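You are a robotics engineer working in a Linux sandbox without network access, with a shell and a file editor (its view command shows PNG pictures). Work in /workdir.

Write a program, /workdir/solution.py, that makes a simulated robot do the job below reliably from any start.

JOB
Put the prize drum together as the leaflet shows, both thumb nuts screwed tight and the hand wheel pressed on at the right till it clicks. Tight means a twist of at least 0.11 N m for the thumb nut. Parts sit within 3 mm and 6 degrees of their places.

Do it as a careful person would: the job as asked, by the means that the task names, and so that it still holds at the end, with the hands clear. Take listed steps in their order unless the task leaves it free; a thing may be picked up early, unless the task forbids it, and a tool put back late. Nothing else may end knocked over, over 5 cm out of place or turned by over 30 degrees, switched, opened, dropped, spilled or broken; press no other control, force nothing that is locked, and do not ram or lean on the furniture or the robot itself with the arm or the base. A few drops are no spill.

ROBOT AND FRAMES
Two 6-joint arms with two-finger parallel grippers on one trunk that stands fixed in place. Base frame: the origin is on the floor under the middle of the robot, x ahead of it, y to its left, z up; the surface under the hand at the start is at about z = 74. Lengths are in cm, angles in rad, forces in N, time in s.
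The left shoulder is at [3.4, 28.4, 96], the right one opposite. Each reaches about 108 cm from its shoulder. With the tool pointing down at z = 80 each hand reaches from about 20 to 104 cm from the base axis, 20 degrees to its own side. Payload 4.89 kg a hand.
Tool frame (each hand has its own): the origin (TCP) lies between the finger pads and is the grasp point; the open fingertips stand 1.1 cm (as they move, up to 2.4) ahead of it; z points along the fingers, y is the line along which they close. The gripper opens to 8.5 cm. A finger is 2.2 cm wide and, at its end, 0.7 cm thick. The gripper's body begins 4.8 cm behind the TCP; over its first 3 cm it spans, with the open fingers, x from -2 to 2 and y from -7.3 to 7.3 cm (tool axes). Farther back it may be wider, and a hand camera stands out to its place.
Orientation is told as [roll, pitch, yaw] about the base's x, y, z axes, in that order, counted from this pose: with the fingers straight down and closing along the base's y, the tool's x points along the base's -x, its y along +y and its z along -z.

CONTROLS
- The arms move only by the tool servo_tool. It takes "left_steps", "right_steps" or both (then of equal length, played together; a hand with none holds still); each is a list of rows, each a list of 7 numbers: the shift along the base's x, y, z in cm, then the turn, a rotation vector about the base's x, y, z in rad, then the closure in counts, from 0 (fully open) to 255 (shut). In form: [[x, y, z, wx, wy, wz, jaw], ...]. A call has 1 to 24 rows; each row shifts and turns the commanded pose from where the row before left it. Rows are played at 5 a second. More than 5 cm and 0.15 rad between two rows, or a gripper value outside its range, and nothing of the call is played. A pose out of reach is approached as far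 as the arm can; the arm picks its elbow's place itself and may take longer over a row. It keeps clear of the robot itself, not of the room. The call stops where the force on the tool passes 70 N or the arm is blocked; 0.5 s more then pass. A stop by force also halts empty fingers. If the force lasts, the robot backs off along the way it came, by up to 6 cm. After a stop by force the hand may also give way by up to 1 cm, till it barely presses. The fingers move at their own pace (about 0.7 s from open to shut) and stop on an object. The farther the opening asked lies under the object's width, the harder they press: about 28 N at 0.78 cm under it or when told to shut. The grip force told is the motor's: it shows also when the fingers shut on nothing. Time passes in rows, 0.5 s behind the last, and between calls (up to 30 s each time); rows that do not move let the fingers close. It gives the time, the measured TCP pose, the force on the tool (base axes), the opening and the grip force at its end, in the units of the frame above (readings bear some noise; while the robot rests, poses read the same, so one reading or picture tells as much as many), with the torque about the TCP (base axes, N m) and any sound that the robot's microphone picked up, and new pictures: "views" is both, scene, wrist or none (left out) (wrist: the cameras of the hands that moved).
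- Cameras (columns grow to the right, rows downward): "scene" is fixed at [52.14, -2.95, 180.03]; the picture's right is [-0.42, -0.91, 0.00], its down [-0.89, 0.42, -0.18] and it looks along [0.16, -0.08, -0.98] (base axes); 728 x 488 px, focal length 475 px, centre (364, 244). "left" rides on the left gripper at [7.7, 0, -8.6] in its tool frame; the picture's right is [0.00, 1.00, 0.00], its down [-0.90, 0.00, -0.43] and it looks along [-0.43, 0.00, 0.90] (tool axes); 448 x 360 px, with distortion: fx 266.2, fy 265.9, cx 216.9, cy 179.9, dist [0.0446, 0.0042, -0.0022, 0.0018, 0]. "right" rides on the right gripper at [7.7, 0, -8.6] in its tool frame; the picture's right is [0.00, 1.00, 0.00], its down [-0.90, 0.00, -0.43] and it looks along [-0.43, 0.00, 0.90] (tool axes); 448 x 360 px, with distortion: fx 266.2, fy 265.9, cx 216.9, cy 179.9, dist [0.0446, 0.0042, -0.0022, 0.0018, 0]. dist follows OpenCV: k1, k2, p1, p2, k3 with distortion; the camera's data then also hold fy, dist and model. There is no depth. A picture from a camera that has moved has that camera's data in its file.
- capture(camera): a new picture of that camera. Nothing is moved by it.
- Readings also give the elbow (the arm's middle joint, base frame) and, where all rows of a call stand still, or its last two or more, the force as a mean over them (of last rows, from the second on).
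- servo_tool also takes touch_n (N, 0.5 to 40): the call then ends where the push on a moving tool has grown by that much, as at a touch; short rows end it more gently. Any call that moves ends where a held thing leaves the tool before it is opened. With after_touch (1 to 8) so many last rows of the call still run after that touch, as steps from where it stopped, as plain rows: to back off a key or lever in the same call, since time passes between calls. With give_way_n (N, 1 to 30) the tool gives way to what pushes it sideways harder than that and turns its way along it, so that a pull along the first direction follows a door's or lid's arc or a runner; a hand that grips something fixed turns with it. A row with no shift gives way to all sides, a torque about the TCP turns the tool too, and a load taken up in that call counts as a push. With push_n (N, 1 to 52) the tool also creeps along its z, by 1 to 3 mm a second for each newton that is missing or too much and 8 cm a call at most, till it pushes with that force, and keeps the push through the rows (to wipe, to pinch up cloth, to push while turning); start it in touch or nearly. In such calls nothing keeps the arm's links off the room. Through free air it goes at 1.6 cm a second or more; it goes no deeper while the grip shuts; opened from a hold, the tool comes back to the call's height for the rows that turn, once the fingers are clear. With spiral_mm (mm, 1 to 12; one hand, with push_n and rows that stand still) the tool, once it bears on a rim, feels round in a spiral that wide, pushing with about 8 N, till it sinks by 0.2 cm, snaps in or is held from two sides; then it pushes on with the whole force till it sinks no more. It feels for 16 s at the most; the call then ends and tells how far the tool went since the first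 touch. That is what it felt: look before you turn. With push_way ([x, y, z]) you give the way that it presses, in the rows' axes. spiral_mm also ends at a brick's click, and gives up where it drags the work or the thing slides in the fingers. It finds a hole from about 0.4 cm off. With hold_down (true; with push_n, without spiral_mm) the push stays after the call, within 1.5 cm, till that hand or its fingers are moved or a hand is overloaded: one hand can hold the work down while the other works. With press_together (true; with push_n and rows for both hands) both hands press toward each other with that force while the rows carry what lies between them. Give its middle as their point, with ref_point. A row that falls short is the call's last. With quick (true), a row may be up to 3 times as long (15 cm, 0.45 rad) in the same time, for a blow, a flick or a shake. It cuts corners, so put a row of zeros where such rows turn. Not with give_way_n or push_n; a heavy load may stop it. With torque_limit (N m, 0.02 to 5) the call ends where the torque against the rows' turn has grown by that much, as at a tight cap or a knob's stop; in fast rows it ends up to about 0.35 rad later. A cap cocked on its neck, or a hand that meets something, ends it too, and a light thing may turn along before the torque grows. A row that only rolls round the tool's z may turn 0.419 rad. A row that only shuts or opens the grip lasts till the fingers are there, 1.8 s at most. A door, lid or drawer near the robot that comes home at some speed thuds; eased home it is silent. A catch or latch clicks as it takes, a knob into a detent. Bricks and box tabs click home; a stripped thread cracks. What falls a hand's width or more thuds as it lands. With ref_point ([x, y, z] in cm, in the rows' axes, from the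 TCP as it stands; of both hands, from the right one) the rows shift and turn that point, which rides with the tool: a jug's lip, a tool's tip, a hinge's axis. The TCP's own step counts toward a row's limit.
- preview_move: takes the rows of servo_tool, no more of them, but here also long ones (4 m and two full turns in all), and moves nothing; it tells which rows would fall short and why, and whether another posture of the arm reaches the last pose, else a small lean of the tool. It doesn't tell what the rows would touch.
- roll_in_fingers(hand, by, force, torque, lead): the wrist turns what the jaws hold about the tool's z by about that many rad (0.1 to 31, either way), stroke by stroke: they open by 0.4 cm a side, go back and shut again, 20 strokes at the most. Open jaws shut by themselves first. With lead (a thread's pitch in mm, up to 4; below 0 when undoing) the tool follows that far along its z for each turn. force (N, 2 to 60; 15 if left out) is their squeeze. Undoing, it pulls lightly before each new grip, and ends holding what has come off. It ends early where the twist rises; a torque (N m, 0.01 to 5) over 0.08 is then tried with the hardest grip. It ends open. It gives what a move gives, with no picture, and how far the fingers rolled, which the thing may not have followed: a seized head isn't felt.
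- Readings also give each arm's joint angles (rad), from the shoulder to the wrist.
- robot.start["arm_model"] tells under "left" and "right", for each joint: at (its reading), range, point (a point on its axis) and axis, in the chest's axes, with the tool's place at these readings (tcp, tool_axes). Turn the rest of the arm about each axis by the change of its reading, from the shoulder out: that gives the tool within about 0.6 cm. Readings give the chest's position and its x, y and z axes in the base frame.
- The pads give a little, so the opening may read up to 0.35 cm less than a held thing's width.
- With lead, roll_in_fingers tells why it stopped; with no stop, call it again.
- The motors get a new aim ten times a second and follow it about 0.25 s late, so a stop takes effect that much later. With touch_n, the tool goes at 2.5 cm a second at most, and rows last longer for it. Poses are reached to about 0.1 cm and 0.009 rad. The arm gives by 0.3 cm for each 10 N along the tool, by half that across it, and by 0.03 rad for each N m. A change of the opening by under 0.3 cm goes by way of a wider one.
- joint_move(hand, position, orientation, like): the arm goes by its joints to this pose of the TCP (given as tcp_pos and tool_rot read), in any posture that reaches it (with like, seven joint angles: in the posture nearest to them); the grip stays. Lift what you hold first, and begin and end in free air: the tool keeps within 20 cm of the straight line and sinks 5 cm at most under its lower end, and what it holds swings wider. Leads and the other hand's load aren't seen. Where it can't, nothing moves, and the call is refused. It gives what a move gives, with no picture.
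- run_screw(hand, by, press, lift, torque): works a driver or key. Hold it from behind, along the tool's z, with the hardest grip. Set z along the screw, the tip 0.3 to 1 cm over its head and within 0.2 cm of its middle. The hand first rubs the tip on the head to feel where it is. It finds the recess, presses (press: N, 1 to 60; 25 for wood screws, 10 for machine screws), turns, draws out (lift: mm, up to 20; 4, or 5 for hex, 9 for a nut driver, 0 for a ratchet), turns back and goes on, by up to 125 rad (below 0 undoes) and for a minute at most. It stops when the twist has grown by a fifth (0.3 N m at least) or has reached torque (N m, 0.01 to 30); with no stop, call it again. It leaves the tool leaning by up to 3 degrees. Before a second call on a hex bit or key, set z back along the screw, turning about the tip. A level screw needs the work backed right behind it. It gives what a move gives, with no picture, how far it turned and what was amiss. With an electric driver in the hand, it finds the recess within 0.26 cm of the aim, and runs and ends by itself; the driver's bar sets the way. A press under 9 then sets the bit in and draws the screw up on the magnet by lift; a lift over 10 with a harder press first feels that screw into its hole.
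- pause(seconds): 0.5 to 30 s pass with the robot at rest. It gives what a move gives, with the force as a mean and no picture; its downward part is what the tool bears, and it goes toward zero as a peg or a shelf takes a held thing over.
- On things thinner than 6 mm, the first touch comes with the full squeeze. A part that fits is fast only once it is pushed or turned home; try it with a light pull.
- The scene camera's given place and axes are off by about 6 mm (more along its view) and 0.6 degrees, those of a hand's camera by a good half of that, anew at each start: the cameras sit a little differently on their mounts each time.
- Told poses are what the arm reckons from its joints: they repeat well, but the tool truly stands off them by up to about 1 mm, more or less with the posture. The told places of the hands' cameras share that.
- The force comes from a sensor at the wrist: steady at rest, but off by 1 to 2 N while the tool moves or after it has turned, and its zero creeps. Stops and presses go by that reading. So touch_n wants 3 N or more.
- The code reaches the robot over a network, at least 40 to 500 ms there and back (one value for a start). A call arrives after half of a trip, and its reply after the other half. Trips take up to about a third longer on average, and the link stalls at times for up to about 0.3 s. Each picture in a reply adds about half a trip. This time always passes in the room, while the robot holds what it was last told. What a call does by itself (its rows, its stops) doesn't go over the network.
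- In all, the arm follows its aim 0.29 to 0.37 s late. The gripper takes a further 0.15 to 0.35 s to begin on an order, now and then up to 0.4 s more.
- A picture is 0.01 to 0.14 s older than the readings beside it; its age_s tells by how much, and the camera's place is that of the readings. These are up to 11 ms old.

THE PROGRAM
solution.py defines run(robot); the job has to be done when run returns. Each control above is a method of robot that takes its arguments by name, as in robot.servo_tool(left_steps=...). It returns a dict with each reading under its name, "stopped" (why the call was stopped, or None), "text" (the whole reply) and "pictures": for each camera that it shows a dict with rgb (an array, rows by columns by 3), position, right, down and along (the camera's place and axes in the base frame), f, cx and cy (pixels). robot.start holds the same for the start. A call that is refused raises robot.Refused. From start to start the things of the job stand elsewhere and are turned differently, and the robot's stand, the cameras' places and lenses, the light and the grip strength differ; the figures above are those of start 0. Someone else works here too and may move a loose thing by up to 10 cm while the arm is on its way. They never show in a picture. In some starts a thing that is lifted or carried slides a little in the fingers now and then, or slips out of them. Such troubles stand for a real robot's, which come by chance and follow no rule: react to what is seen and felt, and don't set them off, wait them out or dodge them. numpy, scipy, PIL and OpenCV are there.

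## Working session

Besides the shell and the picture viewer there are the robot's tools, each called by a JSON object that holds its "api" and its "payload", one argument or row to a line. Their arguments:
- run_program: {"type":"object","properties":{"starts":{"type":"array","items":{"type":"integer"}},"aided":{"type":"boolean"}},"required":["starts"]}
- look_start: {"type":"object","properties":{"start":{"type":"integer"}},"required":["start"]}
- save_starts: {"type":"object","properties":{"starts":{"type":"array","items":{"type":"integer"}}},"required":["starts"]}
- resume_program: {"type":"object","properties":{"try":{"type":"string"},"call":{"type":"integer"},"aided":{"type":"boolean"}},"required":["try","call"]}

Start 0 reads:
t: 0.0
left_tcp_pos: [52.57, 19.44, 107.68]
left_tool_rot: [0.0, -0.002, 0.0]
left_contact_force: [0.0, 0.0, 0.0]
left_ft_torque: [0.0, 0.0, 0.0]
left_gripper_width: 8.52
left_grasp_force: 0.1
left_joint angles: [0.188, 0.031, 0.0, 1.709, 1.74, 1.571, 0.188]
left_elbow: [7.2, 41.1, 138.48]
right_tcp_pos: [63.98, -25.18, 101.59]
right_tool_rot: [0.002, 0.002, 0.0]
right_contact_force: [0.0, 0.0, 0.0]
right_ft_torque: [0.0, 0.0, 0.0]
right_gripper_width: 8.52
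right_grasp_force: 0.1
right_joint angles: [0.058, 0.269, 0.0, 1.59, 1.859, 1.569, 0.059]
right_elbow: [17.2, -40.6, 137.01]
chest position: [0.01, 0.02, 96.0]
chest axes: [[1.0, 0.0, 0.0], [0.0, 1.0, 0.0], [0.0, 0.0, 1.0]]
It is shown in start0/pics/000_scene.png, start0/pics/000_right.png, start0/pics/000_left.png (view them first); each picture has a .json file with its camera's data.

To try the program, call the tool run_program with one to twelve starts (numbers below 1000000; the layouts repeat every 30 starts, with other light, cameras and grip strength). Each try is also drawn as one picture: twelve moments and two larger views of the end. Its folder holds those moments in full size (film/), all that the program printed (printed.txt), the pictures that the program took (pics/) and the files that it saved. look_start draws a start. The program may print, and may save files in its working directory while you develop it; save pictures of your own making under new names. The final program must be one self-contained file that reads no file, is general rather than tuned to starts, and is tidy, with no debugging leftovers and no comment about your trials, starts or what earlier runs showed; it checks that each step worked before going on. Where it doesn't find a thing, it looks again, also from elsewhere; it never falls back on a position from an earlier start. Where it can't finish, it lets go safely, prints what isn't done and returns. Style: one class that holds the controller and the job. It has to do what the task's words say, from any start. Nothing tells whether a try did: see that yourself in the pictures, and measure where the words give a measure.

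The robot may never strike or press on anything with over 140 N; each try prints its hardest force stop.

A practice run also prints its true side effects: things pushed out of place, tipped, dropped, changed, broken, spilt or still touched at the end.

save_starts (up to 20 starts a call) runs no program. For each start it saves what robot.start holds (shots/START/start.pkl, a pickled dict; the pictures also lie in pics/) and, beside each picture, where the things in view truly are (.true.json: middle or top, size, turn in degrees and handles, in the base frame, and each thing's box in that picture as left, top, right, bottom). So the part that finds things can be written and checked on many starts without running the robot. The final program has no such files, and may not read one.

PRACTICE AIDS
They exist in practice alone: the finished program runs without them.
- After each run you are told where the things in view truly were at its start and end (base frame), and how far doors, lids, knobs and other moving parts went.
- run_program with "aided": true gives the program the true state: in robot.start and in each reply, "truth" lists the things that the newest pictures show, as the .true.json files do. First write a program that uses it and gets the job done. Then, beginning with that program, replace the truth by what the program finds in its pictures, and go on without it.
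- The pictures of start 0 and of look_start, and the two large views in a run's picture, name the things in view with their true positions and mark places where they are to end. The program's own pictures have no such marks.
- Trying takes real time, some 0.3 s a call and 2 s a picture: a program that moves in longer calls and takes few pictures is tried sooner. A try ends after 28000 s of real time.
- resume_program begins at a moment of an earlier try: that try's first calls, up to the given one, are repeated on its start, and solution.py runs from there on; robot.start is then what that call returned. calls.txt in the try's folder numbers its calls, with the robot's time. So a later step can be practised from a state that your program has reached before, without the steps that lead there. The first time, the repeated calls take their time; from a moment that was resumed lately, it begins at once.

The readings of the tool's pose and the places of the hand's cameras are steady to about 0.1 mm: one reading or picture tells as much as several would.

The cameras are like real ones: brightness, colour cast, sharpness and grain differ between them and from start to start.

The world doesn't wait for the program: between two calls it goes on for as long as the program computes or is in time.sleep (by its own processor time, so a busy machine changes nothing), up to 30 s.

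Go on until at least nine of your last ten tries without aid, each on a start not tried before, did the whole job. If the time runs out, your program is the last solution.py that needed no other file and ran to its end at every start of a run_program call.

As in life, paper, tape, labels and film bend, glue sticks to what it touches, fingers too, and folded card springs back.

```bash
cd /workdir; ls -laR . | head -50; cat start0/pics/*.json; nproc; free -g; python3 -c "import cv2, scipy, numpy; print(cv2.__version__, scipy.__version__, numpy.__version__)"
```

```text
.:
total 16
drwxr-xr-x  4 agent agent 4096 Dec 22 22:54 .
drwxr-xr-x 22 root  root  4096 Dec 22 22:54 ..
drwxr-xr-x  2 agent agent 4096 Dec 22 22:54 pics
drwxr-xr-x  3 agent agent 4096 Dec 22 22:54 start0

./pics:
total 8
drwxr-xr-x 2 agent agent 4096 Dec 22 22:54 .
drwxr-xr-x 4 agent agent 4096 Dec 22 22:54 ..

./start0:
total 12
drwxr-xr-x 3 agent agent 4096 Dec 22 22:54 .
drwxr-xr-x 4 agent agent 4096 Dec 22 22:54 ..
drwxr-xr-x 2 agent agent 4096 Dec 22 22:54 pics

./start0/pics:
total 1000
drwxr-xr-x 2 agent agent   4096 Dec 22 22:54 .
drwxr-xr-x 3 agent agent   4096 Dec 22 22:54 ..
-rw-r--r-- 1 agent agent    269 Jan  1  1970 000_left.json
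-rw-r--r-- 1 agent agent 237641 Jan  1  1970 000_left.png
-rw-r--r-- 1 agent agent    271 Jan  1  1970 000_right.json
-rw-r--r-- 1 agent agent 205182 Jan  1  1970 000_right.png
-rw-r--r-- 1 agent agent    194 Jan  1  1970 000_scene.json
-rw-r--r-- 1 agent agent 551670 Jan  1  1970 000_scene.png
{"position": [44.89, 19.41, 116.36], "right": [-0.0, 1.0, 0.0011], "down": [0.9027, -0.0005, 0.4304], "along": [0.4304, 0.0009, -0.9027], "f": 266.2, "cx": 216.9, "cy": 179.9, "fy": 265.9, "dist": [0.0446, 0.0042, -0.0022, 0.0018, 0], "model": "radial", "age_s": 0.042}{"position": [56.34, -25.33, 110.3], "right": [0.0007, 1.0, 0.0024], "down": [0.9035, -0.0017, 0.4284], "along": [0.4284, 0.0019, -0.9035], "f": 266.2, "cx": 216.9, "cy": 179.9, "fy": 265.9, "dist": [0.0446, 0.0042, -0.0022, 0.0018, 0], "model": "radial", "age_s": 0.029}{"position": [52.14, -2.95, 180.03], "right": [-0.4245, -0.9055, 0.0], "down": [-0.8907, 0.4175, -0.18], "along": [0.163, -0.0764, -0.9837], "f": 474.8, "cx": 364.0, "cy": 244.0, "age_s": 0.073}2
               total        used        free      shared  buff/cache   available
Mem:               3           0           3           0           0           3
Swap:              0           0           0
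4.12.0 1.16.1 2.3.5
```

View /workdir/start0/pics/000_scene.png

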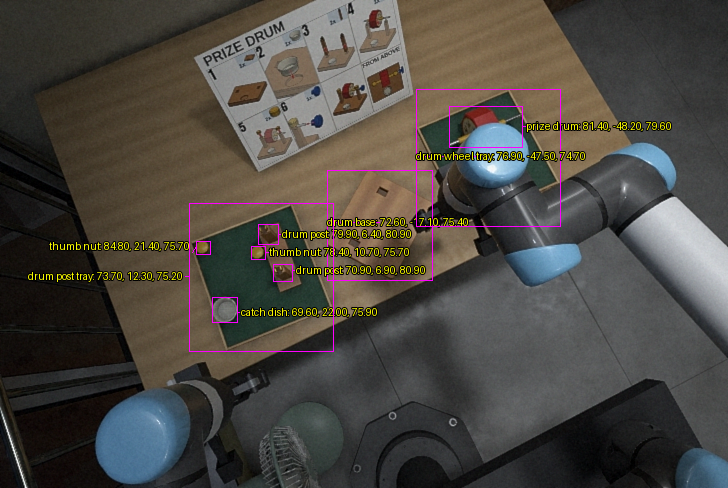

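View /workdir/start0/pics/000_right.png

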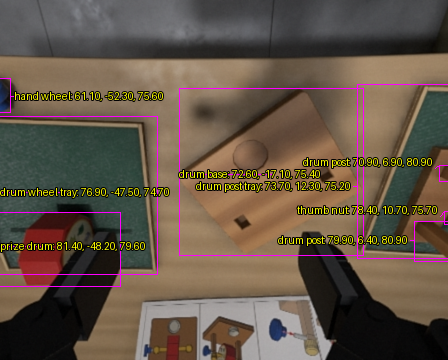

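View /workdir/start0/pics/000_left.png

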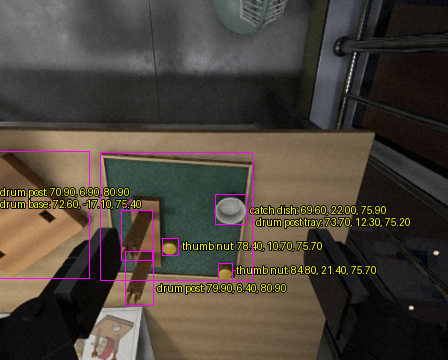

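{"api": "save_starts", "payload": {
  "starts": [0,1,2,3,4,5,6,7,8,9,10,11,12,13,14,15,16,17,18,19]
}}

```text
shots/0: start.pkl, pics/000_scene.true.json, pics/000_right.true.json, pics/000_left.true.json
shots/1: start.pkl, pics/000_scene.true.json, pics/000_right.true.json, pics/000_left.true.json
shots/2: start.pkl, pics/000_scene.true.json, pics/000_right.true.json, pics/000_left.true.json
shots/3: start.pkl, pics/000_scene.true.json, pics/000_right.true.json, pics/000_left.true.json
shots/4: start.pkl, pics/000_scene.true.json, pics/000_right.true.json, pics/000_left.true.json
shots/5: start.pkl, pics/000_scene.true.json, pics/000_right.true.json, pics/000_left.true.json
shots/6: start.pkl, pics/000_scene.true.json, pics/000_right.true.json, pics/000_left.true.json
shots/7: start.pkl, pics/000_scene.true.json, pics/000_right.true.json, pics/000_left.true.json
shots/8: start.pkl, pics/000_scene.true.json, pics/000_right.true.json, pics/000_left.true.json
shots/9: start.pkl, pics/000_scene.true.json, pics/000_right.true.json, pics/000_left.true.json
shots/10: start.pkl, pics/000_scene.true.json, pics/000_right.true.json, pics/000_left.true.json
shots/11: start.pkl, pics/000_scene.true.json, pics/000_right.true.json, pics/000_left.true.json
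shots/12: start.pkl, pics/000_scene.true.json, pics/000_right.true.json, pics/000_left.true.json
shots/13: start.pkl, pics/000_scene.true.json, pics/000_right.true.json, pics/000_left.true.json
shots/14: start.pkl, pics/000_scene.true.json, pics/000_right.true.json, pics/000_left.true.json
shots/15: start.pkl, pics/000_scene.true.json, pics/000_right.true.json, pics/000_left.true.json
shots/16: start.pkl, pics/000_scene.true.json, pics/000_right.true.json, pics/000_left.true.json
shots/17: start.pkl, pics/000_scene.true.json, pics/000_right.true.json, pics/000_left.true.json
shots/18: start.pkl, pics/000_scene.true.json, pics/000_right.true.json, pics/000_left.true.json
shots/19: start.pkl, pics/000_scene.true.json, pics/000_right.true.json, pics/000_left.true.json
```

```bash
cd /workdir; ls -R shots | head -40; cat shots/0/pics/*scene*.true.json; python3 -c "
import pickle
d=pickle.load(open('shots/0/start.pkl','rb'))
for k,v in d.items():
    if k!='pictures': print(k,v)
for k,v in d['pictures'].items():
    print(k,{a:b for a,b in v.items() if a!='rgb'})
"
```

```text
shots:
0
1
10
11
12
13
14
15
16
17
18
19
2
3
4
5
6
7
8
9

shots/0:
pics
start.pkl

shots/0/pics:
000_left.json
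000_left.png
000_left.true.json
000_right.json
000_right.png
000_right.true.json
000_scene.json
000_scene.png
000_scene.true.json

shots/1:
pics
start.pkl
{"time_s": 0.0, "things": [{"name": "drum base", "centre": [72.6, -17.1, 75.4], "size": [20.0, 17.0, 2.8], "yaw": -54.0, "tilt": 0, "foot_top_z": [74.0, 76.8], "box": [327, 170, 432, 280]}, {"name": "drum post", "centre": [70.9, 6.9, 80.9], "size": [1.6, 2.2, 12.3], "yaw": -4.0, "tilt": 0, "foot_top_z": [74.8, 87.1], "box": [273, 264, 292, 281]}, {"name": "drum post", "centre": [79.9, 6.4, 80.9], "size": [1.6, 2.2, 12.3], "yaw": -4.0, "tilt": 0, "foot_top_z": [74.8, 87.1], "box": [258, 224, 278, 244]}, {"name": "prize drum", "centre": [81.4, -48.2, 79.6], "size": [9.6, 9.6, 18.6], "yaw": 152.0, "tilt": 90, "foot_top_z": [74.8, 84.4], "box": [449, 106, 522, 147]}, {"name": "catch dish", "centre": [69.6, 22.0, 75.9], "size": [5.4, 5.3, 2.3], "yaw": 26.0, "tilt": 0, "foot_top_z": [74.8, 77.1], "box": [212, 297, 237, 322]}, {"name": "thumb nut", "centre": [84.8, 21.4, 75.7], "size": [2.7, 2.7, 1.9], "yaw": -3.0, "tilt": 0, "foot_top_z": [74.8, 76.7], "box": [196, 241, 210, 254]}, {"name": "thumb nut", "centre": [78.4, 10.7, 75.7], "size": [2.7, 2.7, 1.9], "yaw": -26.0, "tilt": 0, "foot_top_z": [74.8, 76.7], "box": [251, 246, 265, 259]}, {"name": "hand wheel", "centre": [61.1, -52.3, 75.6], "size": [4.2, 4.2, 2.9], "yaw": 105.0, "tilt": 57, "foot_top_z": [72.8, 78.5]}, {"name": "drum wheel tray", "centre": [76.9, -47.5, 74.7], "size": [25.0, 26.0, 1.4], "yaw": -92.0, "tilt": 0, "foot_top_z": [74.0, 75.4], "box": [416, 89, 560, 226]}, {"name": "drum post tray", "centre": [73.7, 12.3, 75.2], "size": [25.0, 26.0, 2.4], "yaw": -94.0, "tilt": 0, "foot_top_z": [74.0, 76.4], "box": [189, 203, 333, 351]}]}stopped None
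text t: 0.0
left_tcp_pos: [52.57, 19.44, 107.68]
left_tool_rot: [0.0, -0.002, 0.0]
left_contact_force: [0.0, 0.0, 0.0]
left_ft_torque: [0.0, 0.0, 0.0]
left_gripper_width: 8.52
left_grasp_force: 0.1
left_joint angles: [0.188, 0.031, 0.0, 1.709, 1.74, 1.571, 0.188]
left_elbow: [7.2, 41.1, 138.48]
right_tcp_pos: [63.98, -25.18, 101.59]
right_tool_rot: [0.002, 0.002, 0.0]
right_contact_force: [0.0, 0.0, 0.0]
right_ft_torque: [0.0, 0.0, 0.0]
right_gripper_width: 8.52
right_grasp_force: 0.1
right_joint angles: [0.058, 0.269, 0.0, 1.59, 1.859, 1.569, 0.059]
right_elbow: [17.2, -40.6, 137.01]
chest position: [0.01, 0.02, 96.0]
chest axes: [[1.0, 0.0, 0.0], [0.0, 1.0, 0.0], [0.0, 0.0, 1.0]]
t 0.0
left_tcp_pos [52.57, 19.44, 107.68]
left_tool_rot [0.0, -0.002, 0.0]
left_contact_force [0.0, 0.0, 0.0]
left_ft_torque [0.0, 0.0, 0.0]
left_gripper_width 8.52
left_grasp_force 0.1
left_joint angles [0.188, 0.031, 0.0, 1.709, 1.74, 1.571, 0.188]
left_elbow [7.2, 41.1, 138.48]
right_tcp_pos [63.98, -25.18, 101.59]
right_tool_rot [0.002, 0.002, 0.0]
right_contact_force [0.0, 0.0, 0.0]
right_ft_torque [0.0, 0.0, 0.0]
right_gripper_width 8.52
right_grasp_force 0.1
right_joint angles [0.058, 0.269, 0.0, 1.59, 1.859, 1.569, 0.059]
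right_elbow [17.2, -40.6, 137.01]
chest position [0.01, 0.02, 96.0]
chest axes [[1.0, 0.0, 0.0], [0.0, 1.0, 0.0], [0.0, 0.0, 1.0]]
arm_model {'left': {'at': [0.18919, 0.03124, 0.0, 1.7085, 1.74097, 1.57045, 0.18919], 'range': [[-2.96706, 2.96706], [-1.65806, 1.95477], [0.0, 0.0], [0.03491, 2.86234], [-1.15192, 4.76475], [-2.96706, 2.96706], [-3.05433, 3.05433]], 'point': [[6.0, 42.0, 0.0], [3.41, 28.45, 0.0], [3.41, 28.45, 0.0], [7.18, 41.06, 42.48], [45.13, 33.8, 35.88], [42.74, 21.32, 35.88], [52.57, 19.44, 25.89]], 'axis': [[0.0, 0.0, -1.0], [0.188, 0.9822, 0.0], [0.0, 0.0, 0.0], [0.188, 0.9822, 0.0], [-0.188, -0.9822, 0.0], [0.9822, -0.188, 0.0011], [-0.001, 0.0005, 1.0]], 'slides': [False, False, False, False, False, False, False], 'tcp': [52.59, 19.43, 11.69], 'tool_axes': [[-1.0, 0.0, -0.001], [0.0, 1.0, -0.0005], [0.001, -0.0005, -1.0]]}, 'right': {'at': [0.05794, 0.26878, 0.0, 1.59087, 1.85843, 1.56992, 0.05864], 'range': [[-2.96706, 2.96706], [-1.65806, 1.95477], [0.0, 0.0], [0.03491, 2.86234], [-1.15192, 4.76475], [-2.96706, 2.96706], [-3.05433, 3.05433]], 'point': [[6.0, -42.0, 0.0], [5.2, -28.22, 0.0], [5.2, -28.22, 0.0], [17.22, -40.65, 40.97], [54.74, -38.47, 29.81], [54.0, -25.79, 29.81], [63.98, -25.21, 19.8]], 'axis': [[0.0, 0.0, 1.0], [-0.0579, 0.9983, 0.0], [0.0, 0.0, 0.0], [-0.0579, 0.9983, 0.0], [0.0579, -0.9983, 0.0], [-0.9983, -0.0579, 0.001], [-0.0011, 0.0009, -1.0]], 'slides': [False, False, False, False, False, False, False], 'tcp': [63.96, -25.19, 5.6], 'tool_axes': [[-1.0, 0.0007, 0.0011], [0.0007, 1.0, 0.0009], [-0.0011, 0.0009, -1.0]]}}
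scene {'position': array([ 52.14,  -2.95, 180.03]), 'right': array([-0.4245, -0.9055,  0.    ]), 'down': array([-0.8907,  0.4175, -0.18  ]), 'along': array([ 0.163 , -0.0764, -0.9837]), 'f': 474.8, 'cx': 364.0, 'cy': 244.0, 'age_s': 0.073}
right {'position': array([ 56.34, -25.33, 110.3 ]), 'right': array([7.0e-04, 1.0e+00, 2.4e-03]), 'down': array([ 0.9035, -0.0017,  0.4284]), 'along': array([ 0.4284,  0.0019, -0.9035]), 'f': 266.2, 'cx': 216.9, 'cy': 179.9, 'fy': 265.9, 'dist': array([ 0.0446,  0.0042, -0.0022,  0.0018,  0.    ]), 'model': 'radial', 'age_s': 0.029}
left {'position': array([ 44.89,  19.41, 116.36]), 'right': array([-0.    ,  1.    ,  0.0011]), 'down': array([ 9.027e-01, -5.000e-04,  4.304e-01]), 'along': array([ 4.304e-01,  9.000e-04, -9.027e-01]), 'f': 266.2, 'cx': 216.9, 'cy': 179.9, 'fy': 265.9, 'dist': array([ 0.0446,  0.0042, -0.0022,  0.0018,  0.    ]), 'model': 'radial', 'age_s': 0.042}
```

{"api": "save_starts", "payload": {
  "starts": [20,21,22,23,24,25,26,27,28,29]
}}

```text
shots/20: start.pkl, pics/000_scene.true.json, pics/000_right.true.json, pics/000_left.true.json
shots/21: start.pkl, pics/000_scene.true.json, pics/000_right.true.json, pics/000_left.true.json
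shots/22: start.pkl, pics/000_scene.true.json, pics/000_right.true.json, pics/000_left.true.json
shots/23: start.pkl, pics/000_scene.true.json, pics/000_right.true.json, pics/000_left.true.json
shots/24: start.pkl, pics/000_scene.true.json, pics/000_right.true.json, pics/000_left.true.json
shots/25: start.pkl, pics/000_scene.true.json, pics/000_right.true.json, pics/000_left.true.json
shots/26: start.pkl, pics/000_scene.true.json, pics/000_right.true.json, pics/000_left.true.json
shots/27: start.pkl, pics/000_scene.true.json, pics/000_right.true.json, pics/000_left.true.json
shots/28: start.pkl, pics/000_scene.true.json, pics/000_right.true.json, pics/000_left.true.json
shots/29: start.pkl, pics/000_scene.true.json, pics/000_right.true.json, pics/000_left.true.json
```

```bash
cd /workdir; mkdir -p dev v; cat > dev/mont.py <<'E'
import sys,cv2,numpy as np
def mont(files,cols,out,scale=1.0):
    ims=[cv2.imread(f) if isinstance(f,str) else f for f in files]
    ims=[cv2.resize(i,None,fx=scale,fy=scale,interpolation=cv2.INTER_AREA if scale<1 else cv2.INTER_CUBIC) for i in ims]
    h=max(i.shape[0] for i in ims);w=max(i.shape[1] for i in ims)
    rows=(len(ims)+cols-1)//cols
    o=np.zeros((rows*h,cols*w,3),np.uint8)
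    for k,i in enumerate(ims):
        o[k//cols*h:k//cols*h+i.shape[0],k%cols*w:k%cols*w+i.shape[1]]=i
    cv2.imwrite(out,o)
if __name__=='__main__':
    mont(sys.argv[4:],int(sys.argv[2]),sys.argv[1],float(sys.argv[3]))
E
python3 dev/mont.py v/a.png 3 0.9 shots/{1,2,3,4,5,6,7,8,9}/pics/000_scene.png
python3 -c "
import cv2
i=cv2.imread('shots/0/pics/000_scene.png')[0:180,185:425]
cv2.imwrite('v/b.png',cv2.resize(i,None,fx=5,fy=5,interpolation=cv2.INTER_CUBIC))"
```

```text
(no output)
```

View /workdir/v/a.png

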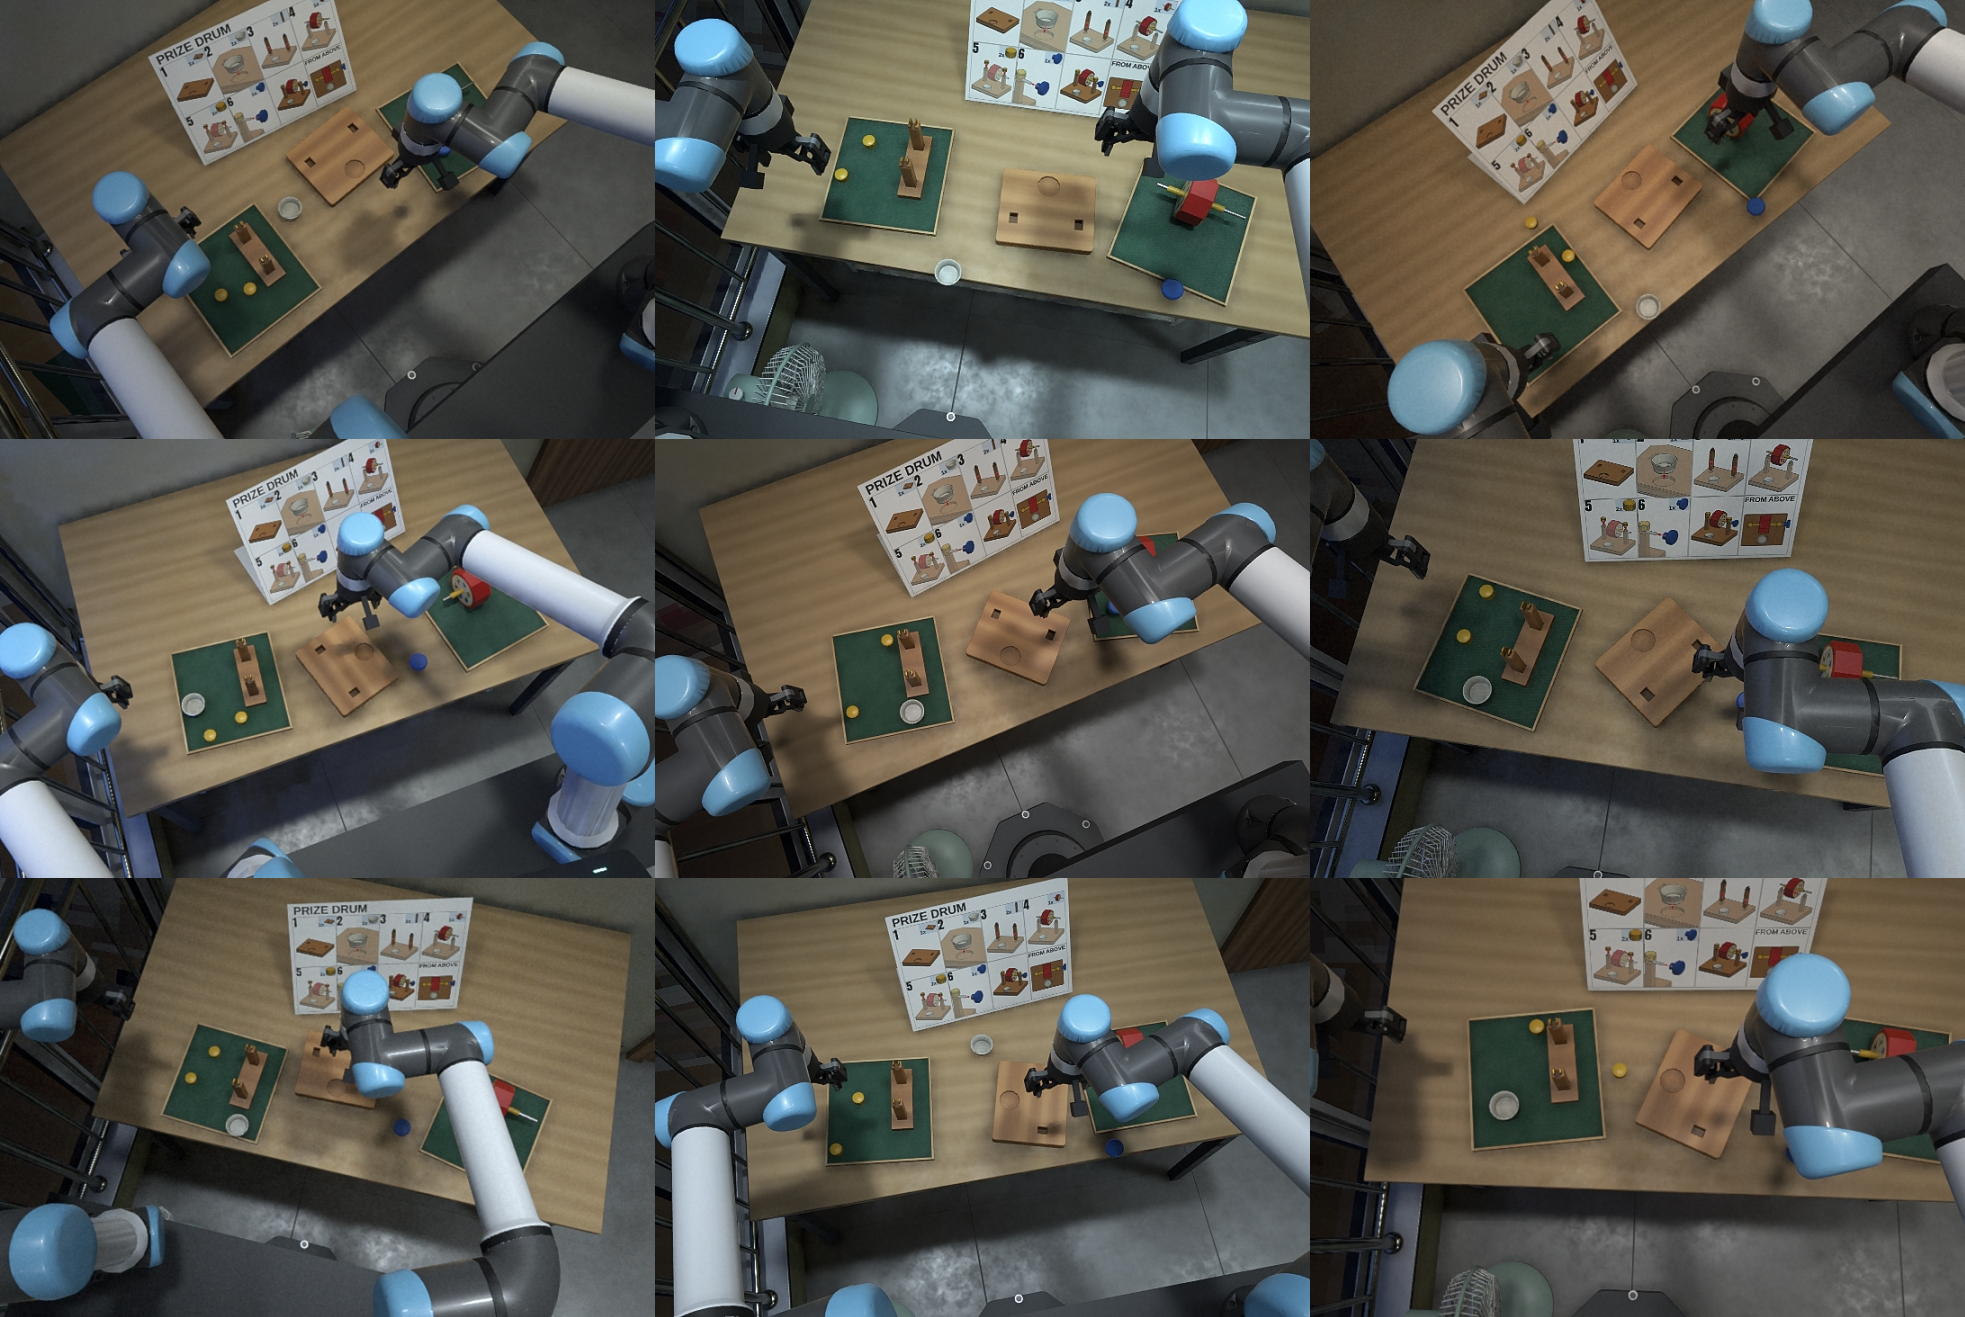

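View /workdir/v/b.png

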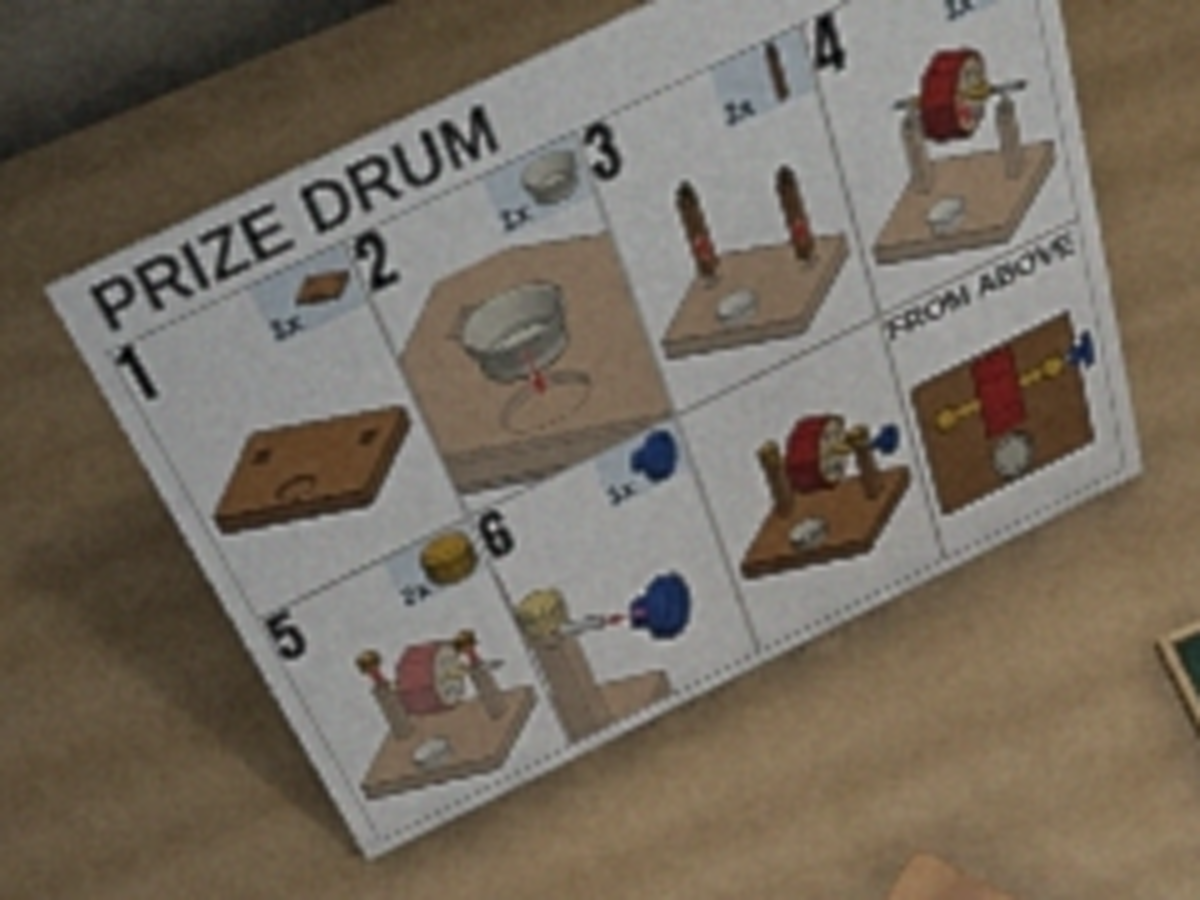

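```bash
cd /workdir; python3 -c "
import json,pickle
for s in range(30):
    d=json.load(open(f'shots/{s}/pics/000_scene.true.json'))
    st=pickle.load(open(f'shots/{s}/start.pkl','rb'))
    print(s,'L',st['left_tcp_pos'],'R',st['right_tcp_pos'],'cam',st['pictures']['scene']['position'],st['pictures']['scene']['f'],st['chest position'])
    print('   ',' | '.join(f\"{t['name'].replace('drum ','').replace('thumb ','')[:6]} {t['centre'][0]:.0f},{t['centre'][1]:.0f},{t['centre'][2]} y{t['yaw']:.0f}\"+(f' t{t[\"tilt\"]}' if t['tilt'] else '') for t in d['things']))
"
python3 -c "
import json,collections
S=collections.defaultdict(set)
for s in range(30):
    d=json.load(open(f'/workdir/shots/{s}/pics/000_scene.true.json'))
    for t in d['things']: S[t['name']].add(tuple(t['size'])); S['keys']|=set(t.keys())
print(S)"
```

```text
0 L [52.57, 19.44, 107.68] R [63.98, -25.18, 101.59] cam [ 52.14  -2.95 180.03] 474.8 [0.01, 0.02, 96.0]
    base 73,-17,75.4 y-54 | post 71,7,80.9 y-4 | post 80,6,80.9 y-4 | prize  81,-48,79.6 y152 t90 | catch  70,22,75.9 y26 | nut 85,21,75.7 y-3 | nut 78,11,75.7 y-26 | hand w 61,-52,75.6 y105 t57 | wheel  77,-48,74.7 y-92 | post t 74,12,75.2 y-94
1 L [70.5, 33.18, 99.68] R [54.66, -12.31, 99.7] cam [ 29.1   27.51 208.46] 670.4 [0.01, -0.01, 96.0]
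    base 73,-10,75.4 y-87 | post 61,20,80.9 y0 | post 70,20,80.9 y0 | prize  68,-37,79.6 y152 t90 | catch  70,7,75.1 y17 | nut 63,31,75.7 y-136 | nut 60,26,75.7 y119 | hand w 60,-31,76.2 y-141 | post t 64,25,75.2 y-90 | wheel  64,-36,74.7 y-96
2 L [53.86, 27.11, 100.99] R [62.68, -27.85, 105.9] cam [ 18.19 -11.84 178.79] 587.8 [0.0, 0.01, 95.99]
    base 64,-17,75.4 y93 | post 65,13,80.9 y2 | post 74,13,80.9 y2 | prize  70,-47,79.6 y139 t90 | catch  47,1,75.1 y-11 | nut 73,24,75.7 y-109 | nut 64,28,75.7 y-72 | hand w 51,-44,75.4 y146 | post t 67,18,75.2 y-88 | wheel  65,-46,74.7 y-105 | prize  99,-15,87.3 y-89
3 L [51.15, 22.98, 106.86] R [63.33, -31.6, 100.35] cam [ 41.94   7.87 176.18] 506.2 [0.01, -0.0, 96.0]
    base 69,-16,75.4 y101 | post 62,12,80.9 y0 | post 72,12,80.9 y0 | prize  72,-44,79.6 y163 t90 | catch  49,0,75.1 y-139 | nut 81,9,74.9 y19 | nut 69,7,75.7 y-130 | hand w 51,-34,75.4 y84 | wheel  67,-44,74.7 y-81 | post t 65,18,75.2 y-90
4 L [48.24, 46.19, 108.86] R [55.75, -5.81, 99.42] cam [  4.11  18.79 212.62] 670.4 [-0.01, 0.01, 96.01]
    base 53,-4,75.4 y17 | post 54,19,80.9 y-5 | post 63,18,80.9 y-5 | prize  61,-41,79.6 y164 t90 | catch  56,33,75.9 y28 | nut 49,24,75.7 y14 | nut 47,32,75.7 y-100 | hand w 48,-21,75.4 y129 | prize  89,-10,87.3 y-78 | post t 57,24,75.2 y-95 | wheel  57,-41,74.7 y-80
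5 L [62.6, 38.08, 100.76] R [61.46, -17.49, 102.41] cam [ 39.37   8.5  183.93] 538.8 [0.01, 0.01, 95.99]
    base 65,-12,75.4 y-135 | post 64,14,80.9 y-11 | post 73,13,80.9 y-11 | prize  70,-45,79.6 y143 t90 | catch  58,18,75.9 y3 | nut 76,17,75.7 y39 | nut 63,30,75.7 y-9 | hand w 63,-36,76.2 y-65 | post t 68,19,75.2 y-101 | wheel  66,-44,74.7 y-107 | prize  97,-12,87.3 y-83
6 L [68.71, 31.99, 100.86] R [59.23, -22.87, 99.88] cam [ 36.53 -12.21 179.17] 627.4 [-0.0, -0.01, 95.99]
    base 67,-11,75.4 y142 | post 62,16,80.9 y-10 | post 71,14,80.9 y-10 | prize  69,-44,79.6 y153 t90 | catch  56,22,75.9 y37 | nut 76,26,75.7 y-115 | nut 67,28,75.7 y-124 | hand w 62,-28,75.4 y161 | post t 65,21,75.2 y-100 | wheel  65,-44,74.7 y-90 | prize  99,-12,87.3 y-80
7 L [52.02, 44.09, 108.01] R [55.62, -6.82, 103.65] cam [ 12.66 -11.04 218.21] 670.4 [0.01, 0.01, 96.02]
    base 62,-3,75.4 y-88 | post 50,19,80.9 y-4 | post 58,19,80.9 y-4 | prize  60,-42,79.6 y142 t90 | catch  42,18,75.9 y-44 | nut 59,29,75.7 y71 | nut 51,33,75.7 y141 | hand w 50,-20,75.4 y-9 | prize  89,-5,87.3 y-74 | post t 52,25,75.2 y-94 | wheel  56,-40,74.7 y-102
8 L [63.11, 37.15, 102.61] R [55.18, -9.84, 101.92] cam [ 15.76  12.69 210.11] 670.4 [-0.01, 0.0, 96.01]
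    base 62,-8,75.4 y164 | post 64,23,80.9 y-7 | post 73,22,80.9 y-7 | prize  70,-34,79.6 y154 t90 | catch  79,1,75.1 y-62 | nut 70,33,75.7 y57 | nut 59,39,75.7 y145 | hand w 48,-24,75.4 y61 | post t 67,28,75.2 y-97 | wheel  65,-33,74.7 y-90
9 L [66.8, 41.19, 98.79] R [59.66, -14.62, 108.58] cam [3.8790e+01 3.0000e-02 1.8693e+02] 670.4 [-0.01, 0.0, 95.99]
    base 65,-11,75.4 y157 | post 65,14,80.9 y8 | post 74,15,80.9 y8 | prize  72,-48,79.6 y153 t90 | catch  61,24,75.9 y-6 | nut 77,20,75.7 y6 | nut 69,4,74.9 y173 | hand w 54,-30,75.6 y-151 t57 | post t 67,20,75.2 y-82 | prize  96,-10,87.3 y-88
10 L [69.86, 37.11, 101.29] R [60.66, -31.5, 105.71] cam [ 37.54  39.02 168.61] 499.0 [0.0, 0.0, 95.99]
    base 72,-18,75.4 y-15 | post 66,15,80.9 y-3 | post 75,14,80.9 y-3 | prize  77,-45,79.6 y151 t90 | catch  60,-2,75.1 y83 | nut 78,27,75.7 y151 | nut 66,27,75.7 y104 | hand w 63,-54,76.2 y10 | post t 69,20,75.2 y-93 | wheel  72,-45,74.7 y-76
11 L [60.88, 23.2, 107.3] R [54.32, -13.88, 103.73] cam [ 31.01   5.04 173.47] 462.9 [0.0, 0.0, 96.0]
    base 69,-9,75.4 y97 | post 57,17,80.9 y-2 | post 66,17,80.9 y-2 | prize  67,-38,79.6 y158 t90 | catch  47,-1,75.1 y133 | nut 70,21,75.7 y106 | nut 59,21,75.7 y-85 | hand w 49,-14,75.4 y180 | post t 60,22,75.2 y-92 | wheel  62,-38,74.7 y-86 | prize  94,-6,87.3 y-86
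12 L [53.39, 29.98, 100.62] R [53.11, -17.93, 109.04] cam [ 30.83 -34.86 211.27] 670.4 [0.01, -0.01, 96.01]
    base 73,-13,75.4 y-73 | post 72,12,80.9 y7 | post 81,14,80.9 y7 | prize  79,-43,79.6 y143 t90 | catch  91,8,75.1 y25 | nut 103,27,74.9 y-108 | nut 78,19,75.7 y168 | hand w 66,-44,76.2 y26 | post t 73,18,75.2 y-83
13 L [58.84, 28.39, 109.46] R [65.13, -18.28, 105.79] cam [ 43.92  13.15 181.32] 467.6 [-0.02, 0.01, 96.0]
    base 66,-13,75.4 y102 | post 65,11,80.9 y-5 | post 74,10,80.9 y-5 | prize  70,-46,79.6 y156 t90 | catch  61,25,75.9 y-157 | nut 77,22,75.7 y131 | nut 70,25,75.7 y-77 | hand w 51,-49,75.4 y-44 | post t 68,16,75.2 y-95 | prize  97,-12,87.3 y-96 | wheel  65,-46,74.7 y-87
14 L [56.73, 37.01, 106.68] R [68.47, -27.43, 104.96] cam [ 16.09  -7.21 210.9 ] 670.4 [0.02, -0.01, 96.0]
    base 67,-11,75.4 y-82 | post 66,14,80.9 y-2 | post 75,13,80.9 y-2 | prize  73,-45,79.6 y156 t90 | catch  84,19,75.1 y11 | nut 74,18,75.7 y136 | nut 62,30,75.7 y17 | hand w 79,-28,75.4 y-1 | wheel  69,-44,74.7 y-88 | post t 69,19,75.2 y-92 | prize  105,-16,87.3 y-91
15 L [56.66, 33.86, 103.58] R [59.73, -14.91, 100.85] cam [ 30.49  -8.32 215.89] 670.4 [-0.01, -0.01, 96.01]
    base 73,-12,75.4 y67 | post 61,11,80.9 y8 | post 70,12,80.9 y8 | prize  71,-47,79.6 y147 t90 | catch  81,26,75.1 y22 | nut 69,17,75.7 y-81 | nut 63,16,75.7 y108 | hand w 60,-51,76.2 y-144 | post t 63,17,75.2 y-82 | wheel  66,-46,74.7 y-87 | prize  98,-12,87.3 y-90
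16 L [55.38, 40.36, 103.06] R [54.52, -13.07, 106.78] cam [ 45.1  -17.27 184.68] 578.4 [0.01, 0.0, 96.0]
    base 75,-5,75.4 y17 | post 69,19,80.9 y0 | post 78,19,80.9 y0 | prize  78,-41,79.6 y153 t90 | catch  64,30,75.9 y72 | nut 82,26,75.7 y-50 | nut 78,14,75.7 y-96 | hand w 81,-23,75.4 y-31 | post t 72,24,75.2 y-90
17 L [67.61, 35.74, 106.26] R [51.91, -21.12, 107.59] cam [ 41.97  22.1  175.43] 505.3 [0.0, -0.01, 96.0]
    base 78,-6,75.4 y-25 | post 68,18,80.9 y-1 | post 77,18,80.9 y-1 | prize  73,-39,79.6 y149 t90 | catch  58,0,75.1 y-25 | nut 86,25,74.9 y162 | nut 72,32,75.7 y54 | hand w 67,-24,75.4 y179 | post t 70,23,75.2 y-91 | wheel  69,-38,74.7 y-96
18 L [53.08, 17.97, 102.68] R [62.78, -29.71, 108.9] cam [ 55.98 -20.98 179.68] 510.8 [0.01, -0.0, 96.0]
    base 75,-23,75.4 y-176 | post 70,8,80.9 y-2 | post 80,8,80.9 y-2 | prize  78,-51,79.6 y147 t90 | catch  61,-6,75.1 y42 | nut 80,-5,74.9 y-23 | nut 64,8,75.7 y161 | hand w 64,-54,76.2 y-5 | post t 73,14,75.2 y-92 | wheel  74,-51,74.7 y-86
19 L [64.28, 38.43, 103.94] R [65.07, -16.64, 103.11] cam [ 37.34  -7.46 179.35] 570.4 [0.02, 0.01, 95.99]
    base 83,-5,75.4 y-104 | post 70,26,80.9 y-4 | post 79,25,80.9 y-4 | prize  80,-36,79.6 y153 t90 | catch  63,-9,75.1 y74 | nut 94,13,74.9 y-177 | nut 81,40,75.7 y-112 | hand w 65,-39,76.2 y138 | post t 73,31,75.2 y-94 | wheel  75,-36,74.7 y-81
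20 L [54.33, 27.6, 107.61] R [52.04, -20.8, 103.92] cam [ 42.52 -20.91 183.13] 588.6 [0.0, -0.0, 95.99]
    base 71,-9,75.4 y21 | post 62,13,80.9 y-3 | post 71,12,80.9 y-3 | prize  71,-45,79.6 y140 t90 | catch  54,9,75.9 y-57 | nut 74,21,75.7 y151 | nut 62,26,75.7 y-171 | hand w 57,-34,76.2 y-48 | post t 64,18,75.2 y-93 | wheel  67,-43,74.7 y-106
21 L [68.12, 21.86, 102.52] R [55.53, -22.58, 100.22] cam [ 43.36  -1.57 174.15] 462.7 [0.0, 0.0, 96.0]
    base 61,-16,75.4 y118 | post 65,14,80.9 y1 | post 74,14,80.9 y1 | prize  70,-44,79.6 y154 t90 | catch  59,4,75.1 y154 | nut 65,18,75.7 y-180 | nut 57,15,75.7 y-58 | hand w 49,-37,75.4 y-171 | post t 67,19,75.2 y-89 | wheel  65,-44,74.7 y-90
22 L [48.16, 36.49, 104.2] R [67.45, -12.8, 98.82] cam [ 31.24 -76.02 139.21] 537.1 [0.0, -0.01, 95.99]
    base 56,-6,75.4 y-16 | post 60,18,80.9 y22 | post 69,21,80.9 y22 | prize  65,-36,79.6 y144 t90 | catch  53,25,75.9 y8 | nut 68,33,75.7 y-12 | nut 59,29,75.7 y118 | hand w 52,-43,76.2 y-32 | prize  95,-6,87.3 y-97 | wheel  61,-36,74.7 y-86 | post t 61,24,75.2 y-68
23 L [58.99, 19.8, 98.75] R [51.07, -23.22, 105.42] cam [ 46.83 -14.63 177.3 ] 567.7 [-0.0, -0.01, 96.01]
    base 82,-18,75.4 y-84 | post 72,5,80.9 y9 | post 81,7,80.9 y9 | prize  79,-46,79.6 y168 t90 | catch  66,-11,75.1 y131 | nut 88,15,74.9 y-127 | nut 70,20,75.7 y-52 | hand w 61,-51,75.4 y-117 | post t 74,11,75.2 y-81
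24 L [52.57, 19.33, 102.63] R [67.68, -20.81, 101.37] cam [ 50.64  27.66 177.3 ] 560.4 [0.0, -0.01, 96.03]
    base 78,-11,75.4 y152 | post 65,21,80.9 y-8 | post 74,20,80.9 y-8 | prize  77,-41,79.6 y152 t90 | catch  59,-14,75.1 y49 | nut 86,28,74.9 y173 | nut 69,34,75.7 y-75 | hand w 60,-22,75.4 y-123 | post t 68,26,75.2 y-98 | wheel  73,-40,74.7 y-92 | prize  104,-8,87.3 y-93
25 L [49.96, 25.44, 106.84] R [52.86, -18.75, 101.79] cam [ 47.31 -15.65 181.74] 535.9 [0.01, 0.01, 95.99]
    base 72,-11,75.4 y89 | post 70,12,80.9 y2 | post 78,12,80.9 y2 | prize  75,-48,79.6 y148 t90 | catch  56,-6,75.1 y119 | nut 71,20,75.7 y18 | nut 64,9,75.7 y-166 | hand w 57,-19,75.4 y-92 | post t 72,17,75.2 y-88 | wheel  71,-46,74.7 y-95
26 L [66.88, 24.35, 100.63] R [60.93, -21.43, 103.52] cam [ 35.56   5.44 185.17] 485.0 [-0.01, -0.01, 96.02]
    base 74,-17,75.4 y-85 | post 63,14,80.9 y7 | post 72,15,80.9 y7 | prize  69,-45,79.6 y144 t90 | catch  58,-3,75.1 y43 | nut 66,28,75.7 y-146 | nut 52,27,75.7 y86 | hand w 55,-40,76.2 y-178 | post t 64,20,75.2 y-83 | wheel  64,-44,74.7 y-97 | prize  98,-14,87.3 y-95
27 L [55.58, 33.6, 108.09] R [54.43, -13.38, 108.31] cam [ 26.33  23.86 211.88] 624.1 [0.01, 0.01, 96.01]
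    base 63,-12,75.4 y-152 | post 60,12,80.9 y-4 | post 69,11,80.9 y-4 | prize  69,-48,79.6 y144 t90 | catch  54,26,75.9 y-104 | nut 79,12,74.9 y55 | nut 68,27,75.7 y-135 | hand w 51,-39,75.4 y18 | post t 63,17,75.2 y-94
28 L [61.29, 47.44, 107.72] R [55.5, -7.93, 109.1] cam [ 30.38  27.07 179.76] 470.6 [-0.01, 0.01, 96.0]
    base 60,-2,75.4 y-25 | post 56,21,80.9 y2 | post 66,21,80.9 y2 | prize  67,-32,79.6 y153 t90 | catch  51,36,75.9 y10 | nut 70,24,75.7 y-53 | nut 64,34,75.7 y-114 | hand w 46,-30,75.4 y-15 | post t 59,26,75.2 y-88 | wheel  63,-32,74.7 y-91 | prize  91,-1,87.3 y-97
29 L [52.56, 34.11, 106.38] R [54.13, -14.38, 108.58] cam [ 40.4   -6.15 183.21] 581.9 [-0.02, -0.0, 96.0]
    base 66,-11,75.4 y-5 | post 60,14,80.9 y-9 | post 69,12,80.9 y-9 | prize  70,-44,79.6 y174 t90 | catch  63,28,75.9 y-105 | nut 73,25,75.7 y-6 | nut 59,21,75.7 y-164 | hand w 56,-39,76.2 y75 | post t 64,19,75.2 y-99
defaultdict(<class 'set'>, {'drum base': {(20.0, 17.0, 2.8)}, 'keys': {'box', 'centre', 'size', 'yaw', 'tilt', 'name', 'foot_top_z'}, 'drum post': {(1.6, 2.2, 12.3)}, 'prize drum': {(9.6, 9.6, 18.6)}, 'catch dish': {(5.4, 5.3, 2.3)}, 'thumb nut': {(2.7, 2.7, 1.9)}, 'hand wheel': {(4.2, 4.2, 2.9)}, 'drum wheel tray': {(25.0, 26.0, 1.4)}, 'drum post tray': {(25.0, 26.0, 2.4)}, 'prize drum leaflet': {(42.0, 19.3, 26.5)}})
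```

```bash
cd /workdir; cat > dev/lib0.py <<'E'
import numpy as np, cv2, pickle, math
from scipy.spatial.transform import Rotation as Rot
R0=np.diag([-1.,1,-1])
def rot(rpy): return Rot.from_euler('xyz',rpy).as_matrix()@R0
def rpy(R): return Rot.from_matrix(R@R0.T).as_euler('xyz')
def Rz(a): return Rot.from_euler('z',a).as_matrix()
def Ry(a): return Rot.from_euler('y',a).as_matrix()
def Rx(a): return Rot.from_euler('x',a).as_matrix()
CAM=np.array([7.7,0,-8.6]); LOOK=np.array([-0.43,0,0.903])
class B:
    def __init__(s,robot):
        s.r=robot; s.last=robot.start; s.jaw={'left':0,'right':0}; s.n=0; s.log=[]
        s.cmd={h:s.pose(h) for h in('left','right')}
    def pose(s,h): return np.array(s.last[h+'_tcp_pos']),rot(s.last[h+'_tool_rot'])
    def go(s,h,p,R=None,jaw=None,v=4.0,w=0.14,views='none',**kw):
        p0,Rr=s.pose(h)
        if R is None:R=Rr
        if jaw is not None: s.jaw[h]=jaw
        d=np.array(p)-p0; rv=Rot.from_matrix(R@Rr.T).as_rotvec()
        n=max(1,math.ceil(np.linalg.norm(d)/v),math.ceil(np.linalg.norm(rv)/w))
        rows=[list(map(float,[*(d/n),*(rv/n),s.jaw[h]]))]*n
        while rows:
            k=dict(kw); k[h+'_steps']=rows[:24]; rows=rows[24:]
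            if views!='none' and not rows:k['views']=views
            s.last=s.r.servo_tool(**k)
            if s.last['stopped']: print('STOP',s.last['stopped']); break
        e=np.linalg.norm(s.pose(h)[0]-p)
        if e>0.3: print('short',h,e,s.last['text'])
        return s.last
    def snap(s,h,name):
        r=s.r.capture(camera=h)
        pic=r['pictures'][h]
        cv2.imwrite(f'x_{name}.png',pic['rgb'][:,:,::-1])
        s.log.append((name,h,pic,{k:v for k,v in r.items() if k!='pictures'}))
        return r
    def view(s,h,target,dist,yaw,pitch,name):
        R=Rz(yaw)@Ry(pitch)@R0
        p=np.array(target)-R@(CAM+LOOK*dist)
        s.go(h,p,R); s.r.pause(seconds=0.5); return s.snap(h,name)
E
cat > dev/e1.py <<'E'
def run(robot):
    b=B(robot)
    T=robot.start['truth']; print(T)
    def f(n): return [np.array(t['centre']) for t in T if t['name']==n]
    print(robot.servo_tool(left_steps=[[0,0,1,0,0,0,0]])['text'])
    print(robot.preview_move(left_steps=[[0,0,1,0,0,0,0]]))
    r=robot.capture(camera='left'); print(r.keys(), r['text'])
    b.last=robot.pause(seconds=0.5)
    # leaflet
    for i,(y,z) in enumerate([(-2,93),(-15,93),(-26,93),(-2,83),(-15,83),(-26,83)]):
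        b.view('right',[99+(z-87)*0.7,y,z],24,0,-0.45,f'leaf{i}')
    b.go('right',[60,-30,105],R0)
    base=f('drum base')[0]
    b.view('right',base,26,0,0,'base0')
    b.view('right',base,26,1.2,0,'base1')
    d=f('prize drum')[0]
    b.go('right',[60,-30,105],R0)
    b.view('right',d,26,0,0,'drum0')
    b.view('right',d,26,-1.0,0,'drum1')
    b.view('right',d,26,-0.5,-0.4,'drum2')
    w=f('hand wheel')[0]
    b.view('right',w,20,-0.5,0,'wheel0')
    b.view('right',w,16,-1.5,-0.4,'wheel1')
    b.go('right',[50,-35,105],R0)
    p=f('drum post')[0]
    b.view('left',p+[0,0,6],18,0,0,'post0')
    b.view('left',p+[0,0,6],17,-0.7,-0.5,'post1')
    b.view('left',p+[0,0,3],24,-1.4,-0.6,'post2')
    n=f('thumb nut')
    b.go('left',[60,28,100],R0)
    b.view('left',n[1],15,0,0,'nut0')
    b.view('left',n[1],16,0,-0.5,'nut1')
    c=f('catch dish')[0]
    b.go('left',[55,20,100],R0)
    b.view('left',c,17,0,0,'dish0')
    b.go('left',[50,30,105],R0)
    b.snap('scene','scene')
    pickle.dump(b.log,open('log.pkl','wb'))
E
cat dev/lib0.py dev/e1.py > solution.py
```

```text
(no output)
```

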